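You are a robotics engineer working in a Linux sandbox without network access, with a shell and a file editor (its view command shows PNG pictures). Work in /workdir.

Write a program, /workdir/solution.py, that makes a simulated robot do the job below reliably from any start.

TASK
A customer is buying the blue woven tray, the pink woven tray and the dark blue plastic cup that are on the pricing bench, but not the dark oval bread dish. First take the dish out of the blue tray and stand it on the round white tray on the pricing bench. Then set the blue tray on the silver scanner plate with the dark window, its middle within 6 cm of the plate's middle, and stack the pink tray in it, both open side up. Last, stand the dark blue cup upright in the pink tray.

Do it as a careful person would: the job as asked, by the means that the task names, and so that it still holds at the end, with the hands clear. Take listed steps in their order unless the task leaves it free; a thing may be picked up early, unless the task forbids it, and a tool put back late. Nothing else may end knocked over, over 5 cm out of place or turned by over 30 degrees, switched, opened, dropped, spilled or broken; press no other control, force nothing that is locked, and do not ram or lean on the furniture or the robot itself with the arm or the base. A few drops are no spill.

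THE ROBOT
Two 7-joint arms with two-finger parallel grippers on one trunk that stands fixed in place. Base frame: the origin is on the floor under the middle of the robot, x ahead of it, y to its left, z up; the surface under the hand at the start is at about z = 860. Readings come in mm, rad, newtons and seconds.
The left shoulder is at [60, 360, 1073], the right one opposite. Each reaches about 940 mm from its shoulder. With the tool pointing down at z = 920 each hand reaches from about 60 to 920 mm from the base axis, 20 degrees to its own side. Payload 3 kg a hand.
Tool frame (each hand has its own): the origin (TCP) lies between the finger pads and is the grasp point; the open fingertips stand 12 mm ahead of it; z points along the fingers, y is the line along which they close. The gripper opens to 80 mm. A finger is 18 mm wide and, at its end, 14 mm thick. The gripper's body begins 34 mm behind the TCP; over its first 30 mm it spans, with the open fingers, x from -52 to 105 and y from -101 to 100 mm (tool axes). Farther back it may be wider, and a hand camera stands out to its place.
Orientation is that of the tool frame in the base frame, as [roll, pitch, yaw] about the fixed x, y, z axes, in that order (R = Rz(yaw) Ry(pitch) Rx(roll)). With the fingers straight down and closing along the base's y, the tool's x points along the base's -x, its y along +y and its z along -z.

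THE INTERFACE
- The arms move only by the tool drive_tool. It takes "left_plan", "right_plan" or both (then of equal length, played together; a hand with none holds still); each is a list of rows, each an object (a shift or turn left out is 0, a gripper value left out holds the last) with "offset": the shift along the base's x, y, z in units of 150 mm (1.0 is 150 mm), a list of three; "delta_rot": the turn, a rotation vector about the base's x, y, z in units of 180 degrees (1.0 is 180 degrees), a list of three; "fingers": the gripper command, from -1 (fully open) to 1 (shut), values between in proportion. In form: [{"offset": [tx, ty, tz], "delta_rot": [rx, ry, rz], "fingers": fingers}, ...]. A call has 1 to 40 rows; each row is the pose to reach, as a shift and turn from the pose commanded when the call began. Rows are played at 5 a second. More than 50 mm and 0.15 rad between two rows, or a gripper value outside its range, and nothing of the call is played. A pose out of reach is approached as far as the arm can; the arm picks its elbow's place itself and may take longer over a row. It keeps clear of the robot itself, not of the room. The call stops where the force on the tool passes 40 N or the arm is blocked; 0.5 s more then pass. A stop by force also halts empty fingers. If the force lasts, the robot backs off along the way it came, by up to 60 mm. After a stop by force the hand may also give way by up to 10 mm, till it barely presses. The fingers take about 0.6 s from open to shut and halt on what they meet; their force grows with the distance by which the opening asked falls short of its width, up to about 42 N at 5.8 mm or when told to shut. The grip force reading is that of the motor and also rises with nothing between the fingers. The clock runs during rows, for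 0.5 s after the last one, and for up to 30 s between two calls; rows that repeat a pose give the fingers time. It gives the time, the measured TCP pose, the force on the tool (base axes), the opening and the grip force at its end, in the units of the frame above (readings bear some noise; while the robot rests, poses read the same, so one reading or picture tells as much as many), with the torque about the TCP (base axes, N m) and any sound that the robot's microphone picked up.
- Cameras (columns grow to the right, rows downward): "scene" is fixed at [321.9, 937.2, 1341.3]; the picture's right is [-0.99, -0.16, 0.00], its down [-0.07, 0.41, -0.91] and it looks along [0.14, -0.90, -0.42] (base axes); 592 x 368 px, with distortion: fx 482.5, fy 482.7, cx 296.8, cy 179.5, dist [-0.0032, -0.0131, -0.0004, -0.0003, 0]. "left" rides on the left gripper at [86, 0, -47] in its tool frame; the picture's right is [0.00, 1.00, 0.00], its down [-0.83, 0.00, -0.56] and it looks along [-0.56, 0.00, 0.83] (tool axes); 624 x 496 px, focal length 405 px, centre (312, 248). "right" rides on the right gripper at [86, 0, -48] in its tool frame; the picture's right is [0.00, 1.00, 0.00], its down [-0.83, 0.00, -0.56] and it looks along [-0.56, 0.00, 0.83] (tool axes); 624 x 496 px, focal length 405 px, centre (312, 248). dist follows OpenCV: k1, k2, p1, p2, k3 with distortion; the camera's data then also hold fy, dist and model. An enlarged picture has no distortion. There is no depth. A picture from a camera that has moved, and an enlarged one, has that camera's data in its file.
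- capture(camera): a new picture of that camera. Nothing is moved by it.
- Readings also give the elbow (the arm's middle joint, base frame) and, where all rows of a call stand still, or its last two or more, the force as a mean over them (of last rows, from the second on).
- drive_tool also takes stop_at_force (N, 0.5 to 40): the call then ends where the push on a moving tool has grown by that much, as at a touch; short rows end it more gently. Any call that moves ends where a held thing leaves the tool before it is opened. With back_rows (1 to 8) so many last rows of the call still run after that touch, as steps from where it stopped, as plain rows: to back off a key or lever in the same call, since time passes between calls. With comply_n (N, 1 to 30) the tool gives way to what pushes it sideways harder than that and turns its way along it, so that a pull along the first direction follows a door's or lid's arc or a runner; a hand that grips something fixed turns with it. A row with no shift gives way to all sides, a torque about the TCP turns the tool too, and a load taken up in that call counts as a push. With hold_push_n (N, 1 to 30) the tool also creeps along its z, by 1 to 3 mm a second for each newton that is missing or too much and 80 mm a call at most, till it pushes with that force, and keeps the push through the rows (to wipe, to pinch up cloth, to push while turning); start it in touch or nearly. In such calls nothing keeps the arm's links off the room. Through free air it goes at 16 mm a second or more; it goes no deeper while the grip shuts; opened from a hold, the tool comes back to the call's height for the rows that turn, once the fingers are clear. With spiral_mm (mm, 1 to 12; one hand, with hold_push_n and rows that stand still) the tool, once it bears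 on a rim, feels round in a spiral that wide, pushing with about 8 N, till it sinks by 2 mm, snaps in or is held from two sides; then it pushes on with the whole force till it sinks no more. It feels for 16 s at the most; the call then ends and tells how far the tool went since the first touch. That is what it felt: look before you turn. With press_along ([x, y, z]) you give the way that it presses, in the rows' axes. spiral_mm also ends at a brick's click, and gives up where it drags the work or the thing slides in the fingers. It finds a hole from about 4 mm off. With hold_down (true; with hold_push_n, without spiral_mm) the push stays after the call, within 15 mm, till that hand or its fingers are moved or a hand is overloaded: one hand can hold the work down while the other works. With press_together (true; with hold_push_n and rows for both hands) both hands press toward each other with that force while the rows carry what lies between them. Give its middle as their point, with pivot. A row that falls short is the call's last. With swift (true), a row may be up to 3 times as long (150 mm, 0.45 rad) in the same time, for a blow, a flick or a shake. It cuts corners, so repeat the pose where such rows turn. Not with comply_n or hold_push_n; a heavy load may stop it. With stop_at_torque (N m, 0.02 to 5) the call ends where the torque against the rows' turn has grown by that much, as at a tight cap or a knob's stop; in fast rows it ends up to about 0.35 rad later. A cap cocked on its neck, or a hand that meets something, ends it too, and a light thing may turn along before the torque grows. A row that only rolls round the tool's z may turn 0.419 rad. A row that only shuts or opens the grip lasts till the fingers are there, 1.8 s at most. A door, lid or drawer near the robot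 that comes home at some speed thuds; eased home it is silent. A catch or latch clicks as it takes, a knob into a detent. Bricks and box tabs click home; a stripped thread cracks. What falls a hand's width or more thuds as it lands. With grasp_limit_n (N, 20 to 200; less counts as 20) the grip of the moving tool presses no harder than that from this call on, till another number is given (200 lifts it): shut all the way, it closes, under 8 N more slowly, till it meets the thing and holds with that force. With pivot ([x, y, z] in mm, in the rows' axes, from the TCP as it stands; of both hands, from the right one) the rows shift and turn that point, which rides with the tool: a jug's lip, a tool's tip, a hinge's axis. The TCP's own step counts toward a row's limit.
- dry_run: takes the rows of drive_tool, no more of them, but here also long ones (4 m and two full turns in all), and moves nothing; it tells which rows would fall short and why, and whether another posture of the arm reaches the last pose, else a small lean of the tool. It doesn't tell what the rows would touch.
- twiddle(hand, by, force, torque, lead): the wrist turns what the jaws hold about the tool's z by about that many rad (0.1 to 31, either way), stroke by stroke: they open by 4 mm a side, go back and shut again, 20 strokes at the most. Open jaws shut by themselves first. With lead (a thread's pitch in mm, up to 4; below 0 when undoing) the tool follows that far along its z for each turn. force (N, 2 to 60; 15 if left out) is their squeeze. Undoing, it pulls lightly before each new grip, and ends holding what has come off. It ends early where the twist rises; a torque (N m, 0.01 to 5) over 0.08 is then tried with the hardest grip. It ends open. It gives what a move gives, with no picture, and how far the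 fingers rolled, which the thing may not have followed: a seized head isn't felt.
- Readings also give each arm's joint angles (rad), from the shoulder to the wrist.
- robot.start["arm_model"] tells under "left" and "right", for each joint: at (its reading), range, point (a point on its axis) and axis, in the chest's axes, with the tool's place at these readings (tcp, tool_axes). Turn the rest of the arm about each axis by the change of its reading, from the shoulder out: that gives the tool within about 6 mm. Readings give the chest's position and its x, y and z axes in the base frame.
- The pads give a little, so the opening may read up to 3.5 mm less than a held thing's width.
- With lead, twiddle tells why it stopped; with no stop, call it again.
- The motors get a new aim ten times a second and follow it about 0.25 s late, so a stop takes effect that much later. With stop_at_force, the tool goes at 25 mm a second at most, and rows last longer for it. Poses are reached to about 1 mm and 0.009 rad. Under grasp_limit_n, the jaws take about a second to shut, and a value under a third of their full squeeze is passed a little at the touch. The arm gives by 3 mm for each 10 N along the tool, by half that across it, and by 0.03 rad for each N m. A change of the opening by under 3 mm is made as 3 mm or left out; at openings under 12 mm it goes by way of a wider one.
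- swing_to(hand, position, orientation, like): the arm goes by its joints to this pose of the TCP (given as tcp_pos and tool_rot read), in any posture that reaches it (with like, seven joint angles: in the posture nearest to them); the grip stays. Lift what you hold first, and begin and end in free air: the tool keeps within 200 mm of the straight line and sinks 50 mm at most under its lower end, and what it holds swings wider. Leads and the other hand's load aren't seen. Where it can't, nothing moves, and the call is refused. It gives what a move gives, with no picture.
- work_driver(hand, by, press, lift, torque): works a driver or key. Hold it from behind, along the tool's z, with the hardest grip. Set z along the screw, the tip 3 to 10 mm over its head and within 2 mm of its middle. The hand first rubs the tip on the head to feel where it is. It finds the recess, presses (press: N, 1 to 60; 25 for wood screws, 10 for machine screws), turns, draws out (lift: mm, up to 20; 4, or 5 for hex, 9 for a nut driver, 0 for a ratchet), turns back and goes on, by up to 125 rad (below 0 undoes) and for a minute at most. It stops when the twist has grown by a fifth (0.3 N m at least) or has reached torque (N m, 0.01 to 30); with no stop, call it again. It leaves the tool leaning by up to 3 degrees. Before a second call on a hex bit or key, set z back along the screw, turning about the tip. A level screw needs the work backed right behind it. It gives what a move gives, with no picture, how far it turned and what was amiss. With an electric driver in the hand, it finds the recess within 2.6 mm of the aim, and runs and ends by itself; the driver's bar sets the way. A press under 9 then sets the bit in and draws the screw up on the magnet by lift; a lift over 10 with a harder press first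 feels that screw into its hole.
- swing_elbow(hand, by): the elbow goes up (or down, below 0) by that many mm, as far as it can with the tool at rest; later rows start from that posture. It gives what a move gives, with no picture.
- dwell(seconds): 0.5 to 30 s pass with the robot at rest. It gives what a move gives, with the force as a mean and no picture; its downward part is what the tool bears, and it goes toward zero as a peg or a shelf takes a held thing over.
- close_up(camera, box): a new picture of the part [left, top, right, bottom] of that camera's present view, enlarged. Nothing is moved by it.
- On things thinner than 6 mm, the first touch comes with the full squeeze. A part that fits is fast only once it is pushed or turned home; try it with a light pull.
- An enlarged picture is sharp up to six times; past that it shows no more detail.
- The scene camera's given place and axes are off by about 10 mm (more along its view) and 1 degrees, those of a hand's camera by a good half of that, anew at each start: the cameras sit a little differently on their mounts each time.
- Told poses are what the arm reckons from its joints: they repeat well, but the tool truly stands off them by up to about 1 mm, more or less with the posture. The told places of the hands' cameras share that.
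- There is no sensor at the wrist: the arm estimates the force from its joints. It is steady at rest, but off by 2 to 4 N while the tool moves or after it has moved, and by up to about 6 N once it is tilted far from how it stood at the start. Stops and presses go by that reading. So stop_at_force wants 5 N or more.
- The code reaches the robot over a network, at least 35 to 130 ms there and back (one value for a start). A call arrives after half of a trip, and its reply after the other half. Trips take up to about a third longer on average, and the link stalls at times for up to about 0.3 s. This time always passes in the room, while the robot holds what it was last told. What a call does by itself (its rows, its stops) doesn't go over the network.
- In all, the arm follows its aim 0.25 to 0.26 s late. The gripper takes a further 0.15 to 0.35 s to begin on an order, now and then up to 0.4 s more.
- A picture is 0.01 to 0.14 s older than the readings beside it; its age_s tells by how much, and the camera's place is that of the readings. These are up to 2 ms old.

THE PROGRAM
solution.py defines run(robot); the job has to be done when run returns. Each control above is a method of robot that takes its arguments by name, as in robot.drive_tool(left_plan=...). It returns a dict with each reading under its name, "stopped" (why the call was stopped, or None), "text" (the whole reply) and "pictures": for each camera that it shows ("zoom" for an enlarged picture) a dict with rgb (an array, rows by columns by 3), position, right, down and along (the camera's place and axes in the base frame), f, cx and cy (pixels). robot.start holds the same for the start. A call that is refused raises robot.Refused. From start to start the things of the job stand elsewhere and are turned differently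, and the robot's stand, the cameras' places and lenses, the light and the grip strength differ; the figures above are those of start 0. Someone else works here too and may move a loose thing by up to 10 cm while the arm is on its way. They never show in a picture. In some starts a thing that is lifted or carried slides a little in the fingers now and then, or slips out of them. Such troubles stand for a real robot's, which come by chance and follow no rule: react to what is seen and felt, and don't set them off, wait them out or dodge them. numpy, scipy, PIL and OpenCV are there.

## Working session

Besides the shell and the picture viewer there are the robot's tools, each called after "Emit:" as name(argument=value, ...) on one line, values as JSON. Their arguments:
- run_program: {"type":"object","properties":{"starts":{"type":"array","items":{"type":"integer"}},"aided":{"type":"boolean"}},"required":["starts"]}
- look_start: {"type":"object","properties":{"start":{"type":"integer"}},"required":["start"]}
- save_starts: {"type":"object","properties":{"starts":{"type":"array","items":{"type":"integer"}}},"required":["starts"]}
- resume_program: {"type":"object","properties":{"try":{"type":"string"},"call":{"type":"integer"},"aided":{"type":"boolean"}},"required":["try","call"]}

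Start 0 reads:
time_s: 0.0
left_tcp_pos: [604.3, 187.8, 1112.6]
left_tool_rot: [-3.141, 0.0, 3.142]
left_contact_force: [0.0, 0.0, 0.0]
left_torque: [0.0, 0.0, 0.0]
left_opening: 80.1
left_gripper_force: 0.1
left_joint angles: [0.218, 0.042, 0.089, 1.908, -0.003, 1.19, 0.309]
left_elbow: [152.0, 331.9, 1385.1]
right_tcp_pos: [547.3, -304.4, 1151.2]
right_tool_rot: [3.141, 0.0, 3.141]
right_contact_force: [0.0, 0.0, 0.0]
right_torque: [0.0, 0.0, 0.0]
right_opening: 80.1
right_gripper_force: 0.1
right_joint angles: [0.03, -0.22, 0.077, 2.107, 0.017, 1.255, 0.099]
right_elbow: [71.0, -352.9, 1398.9]
chest position: [0.1, -0.0, 1073.0]
chest axes: [[1.0, 0.0, 0.0], [0.0, 1.0, 0.0], [0.0, 0.0, 1.0]]
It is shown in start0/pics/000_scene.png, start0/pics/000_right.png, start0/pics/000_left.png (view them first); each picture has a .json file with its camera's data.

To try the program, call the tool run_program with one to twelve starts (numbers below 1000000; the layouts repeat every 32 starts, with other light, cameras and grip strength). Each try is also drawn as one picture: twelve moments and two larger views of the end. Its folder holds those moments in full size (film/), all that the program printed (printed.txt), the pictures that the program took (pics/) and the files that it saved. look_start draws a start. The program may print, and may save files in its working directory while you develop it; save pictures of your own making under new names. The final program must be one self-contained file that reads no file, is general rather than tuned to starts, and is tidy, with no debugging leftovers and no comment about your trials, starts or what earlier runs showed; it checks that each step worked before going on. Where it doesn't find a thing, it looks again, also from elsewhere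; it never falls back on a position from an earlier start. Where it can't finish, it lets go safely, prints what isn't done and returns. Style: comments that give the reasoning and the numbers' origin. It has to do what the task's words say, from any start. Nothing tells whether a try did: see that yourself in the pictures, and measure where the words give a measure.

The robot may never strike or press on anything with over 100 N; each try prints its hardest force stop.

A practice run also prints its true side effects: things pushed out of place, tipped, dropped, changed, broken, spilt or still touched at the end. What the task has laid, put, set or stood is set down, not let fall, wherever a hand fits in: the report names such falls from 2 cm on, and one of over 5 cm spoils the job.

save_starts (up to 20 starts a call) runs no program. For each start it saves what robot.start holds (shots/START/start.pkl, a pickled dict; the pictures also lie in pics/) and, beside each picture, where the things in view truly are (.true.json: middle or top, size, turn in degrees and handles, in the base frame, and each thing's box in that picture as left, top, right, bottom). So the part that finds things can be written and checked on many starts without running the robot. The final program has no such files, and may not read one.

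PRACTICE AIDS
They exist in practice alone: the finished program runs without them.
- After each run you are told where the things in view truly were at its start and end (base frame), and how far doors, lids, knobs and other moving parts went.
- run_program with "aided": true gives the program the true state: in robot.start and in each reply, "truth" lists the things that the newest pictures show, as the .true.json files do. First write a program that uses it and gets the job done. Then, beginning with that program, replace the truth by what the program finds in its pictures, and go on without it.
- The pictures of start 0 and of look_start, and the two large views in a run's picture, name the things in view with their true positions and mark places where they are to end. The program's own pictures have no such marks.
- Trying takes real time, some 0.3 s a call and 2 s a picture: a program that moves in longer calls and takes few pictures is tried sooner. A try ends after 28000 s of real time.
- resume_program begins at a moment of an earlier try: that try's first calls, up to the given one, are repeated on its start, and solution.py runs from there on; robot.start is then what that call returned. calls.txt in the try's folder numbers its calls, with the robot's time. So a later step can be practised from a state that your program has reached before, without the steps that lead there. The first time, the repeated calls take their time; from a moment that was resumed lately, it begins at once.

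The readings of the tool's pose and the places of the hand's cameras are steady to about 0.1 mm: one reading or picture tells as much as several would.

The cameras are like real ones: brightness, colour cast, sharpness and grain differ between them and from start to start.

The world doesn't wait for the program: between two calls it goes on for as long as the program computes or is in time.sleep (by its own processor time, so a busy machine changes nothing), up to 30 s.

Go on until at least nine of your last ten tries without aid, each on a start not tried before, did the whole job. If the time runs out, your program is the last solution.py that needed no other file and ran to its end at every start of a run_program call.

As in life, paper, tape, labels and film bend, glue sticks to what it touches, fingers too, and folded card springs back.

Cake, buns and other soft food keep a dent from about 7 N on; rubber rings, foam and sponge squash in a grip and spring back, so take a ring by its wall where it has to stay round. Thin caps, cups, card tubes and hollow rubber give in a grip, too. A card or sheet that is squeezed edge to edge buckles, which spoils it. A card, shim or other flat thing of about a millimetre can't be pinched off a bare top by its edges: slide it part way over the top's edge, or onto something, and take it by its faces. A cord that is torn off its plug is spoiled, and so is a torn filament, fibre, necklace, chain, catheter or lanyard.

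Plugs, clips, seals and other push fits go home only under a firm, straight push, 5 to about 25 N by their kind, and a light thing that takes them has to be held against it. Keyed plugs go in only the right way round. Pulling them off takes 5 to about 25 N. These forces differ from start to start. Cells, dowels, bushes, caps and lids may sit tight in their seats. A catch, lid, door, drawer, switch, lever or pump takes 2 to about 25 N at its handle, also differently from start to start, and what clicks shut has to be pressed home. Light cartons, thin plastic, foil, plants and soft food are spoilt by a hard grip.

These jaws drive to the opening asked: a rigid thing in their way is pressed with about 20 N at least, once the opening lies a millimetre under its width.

```bash
cd /workdir; ls -laR . | head -50; cat start0/pics/*.json; nproc; free -g; python3 -c "import sys, numpy, scipy, cv2, PIL; print(sys.version, numpy.__version__, scipy.__version__, cv2.__version__, PIL.__version__)"; pip list 2>/dev/null
```

```text
.:
total 16
drwxr-xr-x  4 agent agent 4096 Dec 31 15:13 .
drwxr-xr-x 22 root  root  4096 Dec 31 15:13 ..
drwxr-xr-x  2 agent agent 4096 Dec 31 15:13 pics
drwxr-xr-x  3 agent agent 4096 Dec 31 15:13 start0

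./pics:
total 8
drwxr-xr-x 2 agent agent 4096 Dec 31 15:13 .
drwxr-xr-x 4 agent agent 4096 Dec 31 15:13 ..

./start0:
total 12
drwxr-xr-x 3 agent agent 4096 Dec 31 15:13 .
drwxr-xr-x 4 agent agent 4096 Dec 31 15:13 ..
drwxr-xr-x 2 agent agent 4096 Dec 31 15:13 pics

./start0/pics:
total 1132
drwxr-xr-x 2 agent agent   4096 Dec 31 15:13 .
drwxr-xr-x 3 agent agent   4096 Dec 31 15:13 ..
-rw-r--r-- 1 agent agent    193 Jan  1  1970 000_left.json
-rw-r--r-- 1 agent agent 464229 Jan  1  1970 000_left.png
-rw-r--r-- 1 agent agent    192 Jan  1  1970 000_right.json
-rw-r--r-- 1 agent agent 368174 Jan  1  1970 000_right.png
-rw-r--r-- 1 agent agent    277 Jan  1  1970 000_scene.json
-rw-r--r-- 1 agent agent 300225 Jan  1  1970 000_scene.png
{"position": [519.3, 187.8, 1160.2], "right": [0.0003, 1.0, 0.0011], "down": [0.8274, -0.0009, 0.5616], "along": [0.5616, 0.0007, -0.8274], "f": 405.4, "cx": 312.0, "cy": 248.0, "age_s": 0.029}{"position": [461.5, -304.6, 1199.3], "right": [0.0002, 1.0, 0.0007], "down": [0.828, -0.0006, 0.5607], "along": [0.5607, 0.0005, -0.828], "f": 405.4, "cx": 312.0, "cy": 248.0, "age_s": 0.056}{"position": [321.9, 937.2, 1341.3], "right": [-0.9876, -0.1573, 0.0], "down": [-0.0659, 0.4139, -0.9079], "along": [0.1428, -0.8966, -0.4191], "f": 482.5, "cx": 296.8, "cy": 179.5, "fy": 482.7, "dist": [-0.0032, -0.0131, -0.0004, -0.0003, 0], "model": "radial", "age_s": 0.08}2
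               total        used        free      shared  buff/cache   available
Mem:               3           0           3           0           0           3
Swap:              0           0           0
3.13.15 (main, Aug  5 2026, 12:25:43) [GCC 15.3.0] 2.3.5 1.16.1 4.12.0 12.3.0
```

View /workdir/start0/pics/000_scene.png

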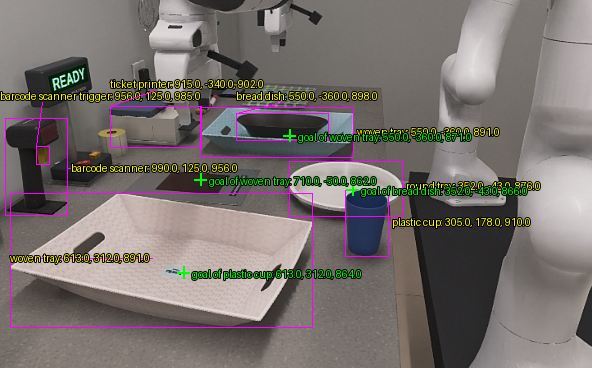

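View /workdir/start0/pics/000_right.png

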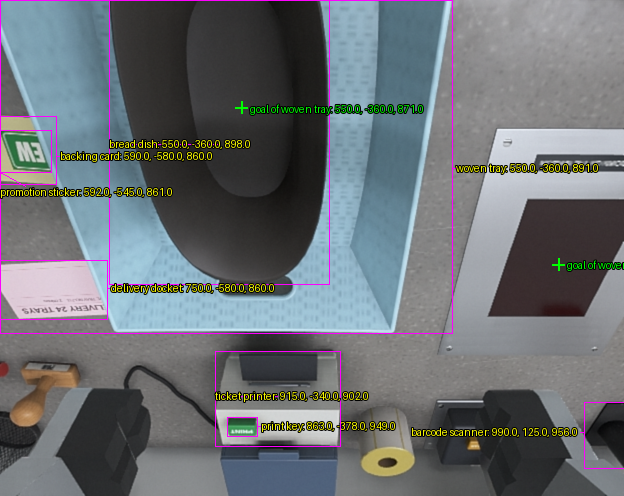

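View /workdir/start0/pics/000_left.png

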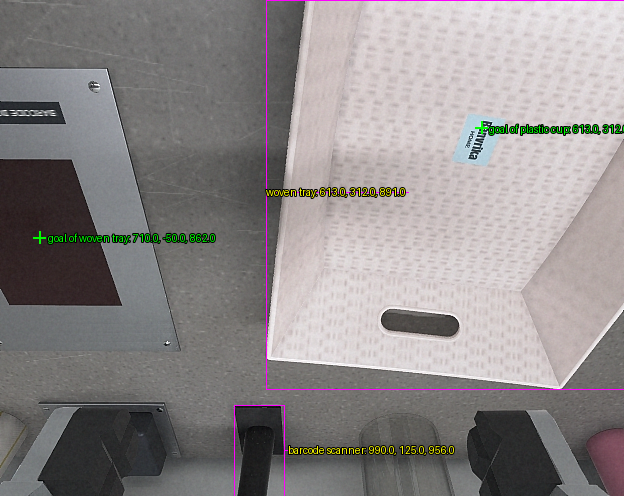

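Emit:
save_starts(starts=[0,1,2,3,4,5,6,7,8,9,10,11,12,13,14,15,16,17,18,19])

```text
shots/0: start.pkl, pics/000_scene.true.json, pics/000_right.true.json, pics/000_left.true.json
shots/1: start.pkl, pics/000_scene.true.json, pics/000_right.true.json, pics/000_left.true.json
shots/2: start.pkl, pics/000_scene.true.json, pics/000_right.true.json, pics/000_left.true.json
shots/3: start.pkl, pics/000_scene.true.json, pics/000_right.true.json, pics/000_left.true.json
shots/4: start.pkl, pics/000_scene.true.json, pics/000_right.true.json, pics/000_left.true.json
shots/5: start.pkl, pics/000_scene.true.json, pics/000_right.true.json, pics/000_left.true.json
shots/6: start.pkl, pics/000_scene.true.json, pics/000_right.true.json, pics/000_left.true.json
shots/7: start.pkl, pics/000_scene.true.json, pics/000_right.true.json, pics/000_left.true.json
shots/8: start.pkl, pics/000_scene.true.json, pics/000_right.true.json, pics/000_left.true.json
shots/9: start.pkl, pics/000_scene.true.json, pics/000_right.true.json, pics/000_left.true.json
shots/10: start.pkl, pics/000_scene.true.json, pics/000_right.true.json, pics/000_left.true.json
shots/11: start.pkl, pics/000_scene.true.json, pics/000_right.true.json, pics/000_left.true.json
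shots/12: start.pkl, pics/000_scene.true.json, pics/000_right.true.json, pics/000_left.true.json
shots/13: start.pkl, pics/000_scene.true.json, pics/000_right.true.json, pics/000_left.true.json
shots/14: start.pkl, pics/000_scene.true.json, pics/000_right.true.json, pics/000_left.true.json
shots/15: start.pkl, pics/000_scene.true.json, pics/000_right.true.json, pics/000_left.true.json
shots/16: start.pkl, pics/000_scene.true.json, pics/000_right.true.json, pics/000_left.true.json
shots/17: start.pkl, pics/000_scene.true.json, pics/000_right.true.json, pics/000_left.true.json
shots/18: start.pkl, pics/000_scene.true.json, pics/000_right.true.json, pics/000_left.true.json
shots/19: start.pkl, pics/000_scene.true.json, pics/000_right.true.json, pics/000_left.true.json
```

Emit:
save_starts(starts=[20,21,22,23,24,25,26,27,28,29,30,31])

```text
shots/20: start.pkl, pics/000_scene.true.json, pics/000_right.true.json, pics/000_left.true.json
shots/21: start.pkl, pics/000_scene.true.json, pics/000_right.true.json, pics/000_left.true.json
shots/22: start.pkl, pics/000_scene.true.json, pics/000_right.true.json, pics/000_left.true.json
shots/23: start.pkl, pics/000_scene.true.json, pics/000_right.true.json, pics/000_left.true.json
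shots/24: start.pkl, pics/000_scene.true.json, pics/000_right.true.json, pics/000_left.true.json
shots/25: start.pkl, pics/000_scene.true.json, pics/000_right.true.json, pics/000_left.true.json
shots/26: start.pkl, pics/000_scene.true.json, pics/000_right.true.json, pics/000_left.true.json
shots/27: start.pkl, pics/000_scene.true.json, pics/000_right.true.json, pics/000_left.true.json
shots/28: start.pkl, pics/000_scene.true.json, pics/000_right.true.json, pics/000_left.true.json
shots/29: start.pkl, pics/000_scene.true.json, pics/000_right.true.json, pics/000_left.true.json
shots/30: start.pkl, pics/000_scene.true.json, pics/000_right.true.json, pics/000_left.true.json
shots/31: start.pkl, pics/000_scene.true.json, pics/000_right.true.json, pics/000_left.true.json
```

```bash
cd /workdir; ls shots/0 shots/0/pics; cat shots/0/pics/*.true.json; python3 -c "
import pickle
d=pickle.load(open('shots/0/start.pkl','rb'))
for k,v in d.items():
    if k=='pictures':
        for c,p in v.items(): print(c,{a:(b if a!='rgb' else b.shape) for a,b in p.items()})
    else: print(k,v)
"
```

```text
shots/0:
pics
start.pkl

shots/0/pics:
000_left.json
000_left.png
000_left.true.json
000_right.json
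000_right.png
000_right.true.json
000_scene.json
000_scene.png
000_scene.true.json
{"time_s": 0.0, "things": [{"name": "bread dish", "centre": [550.0, -360.0, 898.0], "size": [264.0, 131.0, 67.0], "yaw": 0.0, "tilt": 0, "foot_top_z": [864.0, 932.0]}, {"name": "round tray", "centre": [352.0, -43.0, 876.0], "size": [254.0, 254.0, 32.0], "yaw": -2.0, "tilt": 0, "foot_top_z": [860.0, 892.0]}, {"name": "woven tray", "centre": [550.0, -360.0, 891.0], "size": [275.0, 407.0, 63.0], "yaw": -90.0, "tilt": 0, "foot_top_z": [860.0, 923.0]}, {"name": "scanner plate", "top": [710.0, -50.0, 862.0], "size": [200.0, 280.0], "yaw": -90.0}, {"name": "woven tray", "centre": [613.0, 312.0, 891.0], "size": [275.0, 407.0, 63.0], "yaw": -98.0, "tilt": 0, "foot_top_z": [860.0, 923.0], "box": [266, 0, 624, 389]}, {"name": "plastic cup", "centre": [305.0, 178.0, 910.0], "size": [74.0, 72.0, 100.0], "yaw": -91.0, "tilt": 0, "foot_top_z": [860.0, 960.0]}, {"name": "new tray", "top": [613.0, 312.0, 864.0], "size": [177.0, 264.0], "yaw": -98.0}, {"name": "barcode scanner trigger", "centre": [956.0, 125.0, 985.0], "handles": [[948.0, 125.0, 980.0]], "moves": "turns", "axis": [0.0, -1.0, 0.0], "pivot": [962.0, 125.0, 1004.0], "now": -0.0, "shut_open": [0.0, 12.0]}, {"name": "promotion sticker", "centre": [592.0, -545.0, 861.0], "size": [50.0, 36.0, 0.0], "yaw": -94.0, "tilt": 0, "foot_top_z": [861.0, 861.0]}, {"name": "print key", "centre": [863.0, -378.0, 949.0], "handles": [[863.0, -378.0, 955.0]], "moves": "slides", "axis": [0.0, 0.0, -1.0], "now": -0.0, "shut_open": [0.0, 3.0]}, {"name": "barcode scanner", "centre": [990.0, 125.0, 956.0], "size": [66.0, 115.0, 193.0], "yaw": -90.0, "tilt": 0, "foot_top_z": [860.0, 1053.0], "handles": [[993.0, 125.0, 935.0]], "box": [234, 405, 284, 496]}, {"name": "backing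 card", "centre": [590.0, -580.0, 860.0], "size": [150.0, 60.0, 1.0], "yaw": -94.0, "tilt": 0, "foot_top_z": [860.0, 861.0]}, {"name": "ticket printer", "centre": [915.0, -340.0, 902.0], "size": [130.0, 230.0, 85.0], "yaw": -90.0, "tilt": 0, "foot_top_z": [860.0, 945.0]}, {"name": "delivery docket", "centre": [750.0, -580.0, 860.0], "size": [127.0, 76.0, 0.0], "yaw": -86.0, "tilt": 0, "foot_top_z": [860.0, 860.0]}]}{"time_s": 0.0, "things": [{"name": "bread dish", "centre": [550.0, -360.0, 898.0], "size": [264.0, 131.0, 67.0], "yaw": 0.0, "tilt": 0, "foot_top_z": [864.0, 932.0], "box": [109, 0, 329, 284]}, {"name": "round tray", "centre": [352.0, -43.0, 876.0], "size": [254.0, 254.0, 32.0], "yaw": -2.0, "tilt": 0, "foot_top_z": [860.0, 892.0]}, {"name": "woven tray", "centre": [550.0, -360.0, 891.0], "size": [275.0, 407.0, 63.0], "yaw": -90.0, "tilt": 0, "foot_top_z": [860.0, 923.0], "box": [0, 0, 452, 333]}, {"name": "scanner plate", "top": [710.0, -50.0, 862.0], "size": [200.0, 280.0], "yaw": -90.0}, {"name": "woven tray", "centre": [613.0, 312.0, 891.0], "size": [275.0, 407.0, 63.0], "yaw": -98.0, "tilt": 0, "foot_top_z": [860.0, 923.0]}, {"name": "plastic cup", "centre": [305.0, 178.0, 910.0], "size": [74.0, 72.0, 100.0], "yaw": -91.0, "tilt": 0, "foot_top_z": [860.0, 960.0]}, {"name": "new tray", "top": [613.0, 312.0, 864.0], "size": [177.0, 264.0], "yaw": -98.0}, {"name": "barcode scanner trigger", "centre": [956.0, 125.0, 985.0], "handles": [[948.0, 125.0, 980.0]], "moves": "turns", "axis": [0.0, -1.0, 0.0], "pivot": [962.0, 125.0, 1004.0], "now": -0.0, "shut_open": [0.0, 12.0]}, {"name": "promotion sticker", "centre": [592.0, -545.0, 861.0], "size": [50.0, 36.0, 0.0], "yaw": -94.0, "tilt": 0, "foot_top_z": [861.0, 861.0], "box": [0, 130, 51, 172]}, {"name": "print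 key", "centre": [863.0, -378.0, 949.0], "handles": [[863.0, -378.0, 955.0]], "moves": "slides", "axis": [0.0, 0.0, -1.0], "now": -0.0, "shut_open": [0.0, 3.0], "box": [227, 417, 257, 436]}, {"name": "barcode scanner", "centre": [990.0, 125.0, 956.0], "size": [66.0, 115.0, 193.0], "yaw": -90.0, "tilt": 0, "foot_top_z": [860.0, 1053.0], "handles": [[993.0, 125.0, 935.0]], "box": [584, 402, 624, 468]}, {"name": "backing card", "centre": [590.0, -580.0, 860.0], "size": [150.0, 60.0, 1.0], "yaw": -94.0, "tilt": 0, "foot_top_z": [860.0, 861.0], "box": [0, 116, 56, 184]}, {"name": "ticket printer", "centre": [915.0, -340.0, 902.0], "size": [130.0, 230.0, 85.0], "yaw": -90.0, "tilt": 0, "foot_top_z": [860.0, 945.0], "box": [215, 351, 340, 446]}, {"name": "delivery docket", "centre": [750.0, -580.0, 860.0], "size": [127.0, 76.0, 0.0], "yaw": -86.0, "tilt": 0, "foot_top_z": [860.0, 860.0], "box": [0, 260, 107, 319]}]}{"time_s": 0.0, "things": [{"name": "bread dish", "centre": [550.0, -360.0, 898.0], "size": [264.0, 131.0, 67.0], "yaw": 0.0, "tilt": 0, "foot_top_z": [864.0, 932.0], "box": [236, 113, 328, 140]}, {"name": "round tray", "centre": [352.0, -43.0, 876.0], "size": [254.0, 254.0, 32.0], "yaw": -2.0, "tilt": 0, "foot_top_z": [860.0, 892.0], "box": [289, 161, 402, 216]}, {"name": "woven tray", "centre": [550.0, -360.0, 891.0], "size": [275.0, 407.0, 63.0], "yaw": -90.0, "tilt": 0, "foot_top_z": [860.0, 923.0], "box": [200, 107, 353, 157]}, {"name": "scanner plate", "top": [710.0, -50.0, 862.0], "size": [200.0, 280.0], "yaw": -90.0}, {"name": "woven tray", "centre": [613.0, 312.0, 891.0], "size": [275.0, 407.0, 63.0], "yaw": -98.0, "tilt": 0, "foot_top_z": [860.0, 923.0], "box": [10, 193, 312, 327]}, {"name": "plastic cup", "centre": [305.0, 178.0, 910.0], "size": [74.0, 72.0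, 100.0], "yaw": -91.0, "tilt": 0, "foot_top_z": [860.0, 960.0], "box": [345, 190, 388, 256]}, {"name": "new tray", "top": [613.0, 312.0, 864.0], "size": [177.0, 264.0], "yaw": -98.0}, {"name": "barcode scanner trigger", "centre": [956.0, 125.0, 985.0], "handles": [[948.0, 125.0, 980.0]], "moves": "turns", "axis": [0.0, -1.0, 0.0], "pivot": [962.0, 125.0, 1004.0], "now": -0.0, "shut_open": [0.0, 12.0], "box": [36, 146, 49, 164]}, {"name": "promotion sticker", "centre": [592.0, -545.0, 861.0], "size": [50.0, 36.0, 0.0], "yaw": -94.0, "tilt": 0, "foot_top_z": [861.0, 861.0]}, {"name": "print key", "centre": [863.0, -378.0, 949.0], "handles": [[863.0, -378.0, 955.0]], "moves": "slides", "axis": [0.0, 0.0, -1.0], "now": -0.0, "shut_open": [0.0, 3.0]}, {"name": "barcode scanner", "centre": [990.0, 125.0, 956.0], "size": [66.0, 115.0, 193.0], "yaw": -90.0, "tilt": 0, "foot_top_z": [860.0, 1053.0], "handles": [[993.0, 125.0, 935.0]], "box": [5, 118, 67, 215]}, {"name": "backing card", "centre": [590.0, -580.0, 860.0], "size": [150.0, 60.0, 1.0], "yaw": -94.0, "tilt": 0, "foot_top_z": [860.0, 861.0]}, {"name": "ticket printer", "centre": [915.0, -340.0, 902.0], "size": [130.0, 230.0, 85.0], "yaw": -90.0, "tilt": 0, "foot_top_z": [860.0, 945.0], "box": [110, 106, 201, 147]}, {"name": "delivery docket", "centre": [750.0, -580.0, 860.0], "size": [127.0, 76.0, 0.0], "yaw": -86.0, "tilt": 0, "foot_top_z": [860.0, 860.0]}]}stopped None
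text time_s: 0.0
left_tcp_pos: [604.3, 187.8, 1112.6]
left_tool_rot: [-3.141, 0.0, 3.142]
left_contact_force: [0.0, 0.0, 0.0]
left_torque: [0.0, 0.0, 0.0]
left_opening: 80.1
left_gripper_force: 0.1
left_joint angles: [0.218, 0.042, 0.089, 1.908, -0.003, 1.19, 0.309]
left_elbow: [152.0, 331.9, 1385.1]
right_tcp_pos: [547.3, -304.4, 1151.2]
right_tool_rot: [3.141, 0.0, 3.141]
right_contact_force: [0.0, 0.0, 0.0]
right_torque: [0.0, 0.0, 0.0]
right_opening: 80.1
right_gripper_force: 0.1
right_joint angles: [0.03, -0.22, 0.077, 2.107, 0.017, 1.255, 0.099]
right_elbow: [71.0, -352.9, 1398.9]
chest position: [0.1, -0.0, 1073.0]
chest axes: [[1.0, 0.0, 0.0], [0.0, 1.0, 0.0], [0.0, 0.0, 1.0]]
time_s 0.0
left_tcp_pos [604.3, 187.8, 1112.6]
left_tool_rot [-3.141, 0.0, 3.142]
left_contact_force [0.0, 0.0, 0.0]
left_torque [0.0, 0.0, 0.0]
left_opening 80.1
left_gripper_force 0.1
left_joint angles [0.218, 0.042, 0.089, 1.908, -0.003, 1.19, 0.309]
left_elbow [152.0, 331.9, 1385.1]
right_tcp_pos [547.3, -304.4, 1151.2]
right_tool_rot [3.141, 0.0, 3.141]
right_contact_force [0.0, 0.0, 0.0]
right_torque [0.0, 0.0, 0.0]
right_opening 80.1
right_gripper_force 0.1
right_joint angles [0.03, -0.22, 0.077, 2.107, 0.017, 1.255, 0.099]
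right_elbow [71.0, -352.9, 1398.9]
chest position [0.1, -0.0, 1073.0]
chest axes [[1.0, 0.0, 0.0], [0.0, 1.0, 0.0], [0.0, 0.0, 1.0]]
scene {'position': array([ 321.9,  937.2, 1341.3]), 'right': array([-0.9876, -0.1573,  0.    ]), 'down': array([-0.0659,  0.4139, -0.9079]), 'along': array([ 0.1428, -0.8966, -0.4191]), 'f': 482.5, 'cx': 296.8, 'cy': 179.5, 'fy': 482.7, 'dist': array([-0.0032, -0.0131, -0.0004, -0.0003,  0.    ]), 'model': 'radial', 'age_s': 0.08, 'rgb': (368, 592, 3)}
right {'position': array([ 461.5, -304.6, 1199.3]), 'right': array([2.e-04, 1.e+00, 7.e-04]), 'down': array([ 8.280e-01, -6.000e-04,  5.607e-01]), 'along': array([ 5.607e-01,  5.000e-04, -8.280e-01]), 'f': 405.4, 'cx': 312.0, 'cy': 248.0, 'age_s': 0.056, 'rgb': (496, 624, 3)}
left {'position': array([ 519.3,  187.8, 1160.2]), 'right': array([3.0e-04, 1.0e+00, 1.1e-03]), 'down': array([ 0.8274, -0.0009,  0.5616]), 'along': array([ 5.616e-01,  7.000e-04, -8.274e-01]), 'f': 405.4, 'cx': 312.0, 'cy': 248.0, 'age_s': 0.029, 'rgb': (496, 624, 3)}
arm_model {'left': {'at': [0.21799, 0.04224, 0.08988, 1.90852, -0.00401, 1.19101, 0.30945], 'range': [[-2.86234, 2.86234], [-1.72788, 1.72788], [-2.86234, 2.86234], [0.10472, 3.03687], [-2.86234, 2.86234], [-0.57596, 3.12414], [-3.64774, 2.07694]], 'point': [[60.0, 360.0, 0.0], [60.0, 360.0, 0.0], [73.0, 357.1, 315.7], [151.6, 332.1, 312.2], [520.5, 214.6, 246.5], [520.5, 214.6, 246.5], [604.4, 187.8, 139.5]], 'axis': [[0.0, 0.0, -1.0], [0.2162, 0.9763, 0.0], [-0.0412, 0.0091, -0.9991], [0.3029, 0.953, -0.0038], [-0.8847, 0.2826, 0.3707], [0.3043, 0.9526, -0.0001], [0.0, 0.0001, 1.0]], 'slides': [False, False, False, False, False, False, False], 'tcp': [604.4, 187.8, 39.5], 'tool_axes': [[-1.0, -0.0002, 0.0], [-0.0002, 1.0, -0.0001], [0.0, -0.0001, -1.0]]},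 'right': {'at': [0.02932, -0.21939, 0.07749, 2.10591, 0.01728, 1.25542, 0.09931], 'range': [[-2.86234, 2.86234], [-1.72788, 1.72788], [-2.86234, 2.86234], [0.10472, 3.03687], [-2.86234, 2.86234], [-0.57596, 3.12414], [-3.64774, 2.07694]], 'point': [[60.0, -360.0, 0.0], [60.0, -360.0, 0.0], [-8.7, -362.0, 308.4], [71.3, -353.3, 326.3], [459.8, -313.0, 285.3], [459.8, -313.0, 285.3], [547.3, -304.3, 178.2]], 'axis': [[0.0, 0.0, 1.0], [-0.0293, 0.9996, 0.0], [-0.2175, -0.0064, 0.976], [-0.1048, 0.9944, -0.0169], [0.9457, 0.0944, -0.311], [-0.0995, 0.995, -0.0004], [-0.0008, -0.0005, -1.0]], 'slides': [False, False, False, False, False, False, False], 'tcp': [547.2, -304.4, 78.2], 'tool_axes': [[-1.0, -0.0003, 0.0008], [-0.0003, 1.0, -0.0005], [-0.0008, -0.0005, -1.0]]}}
```

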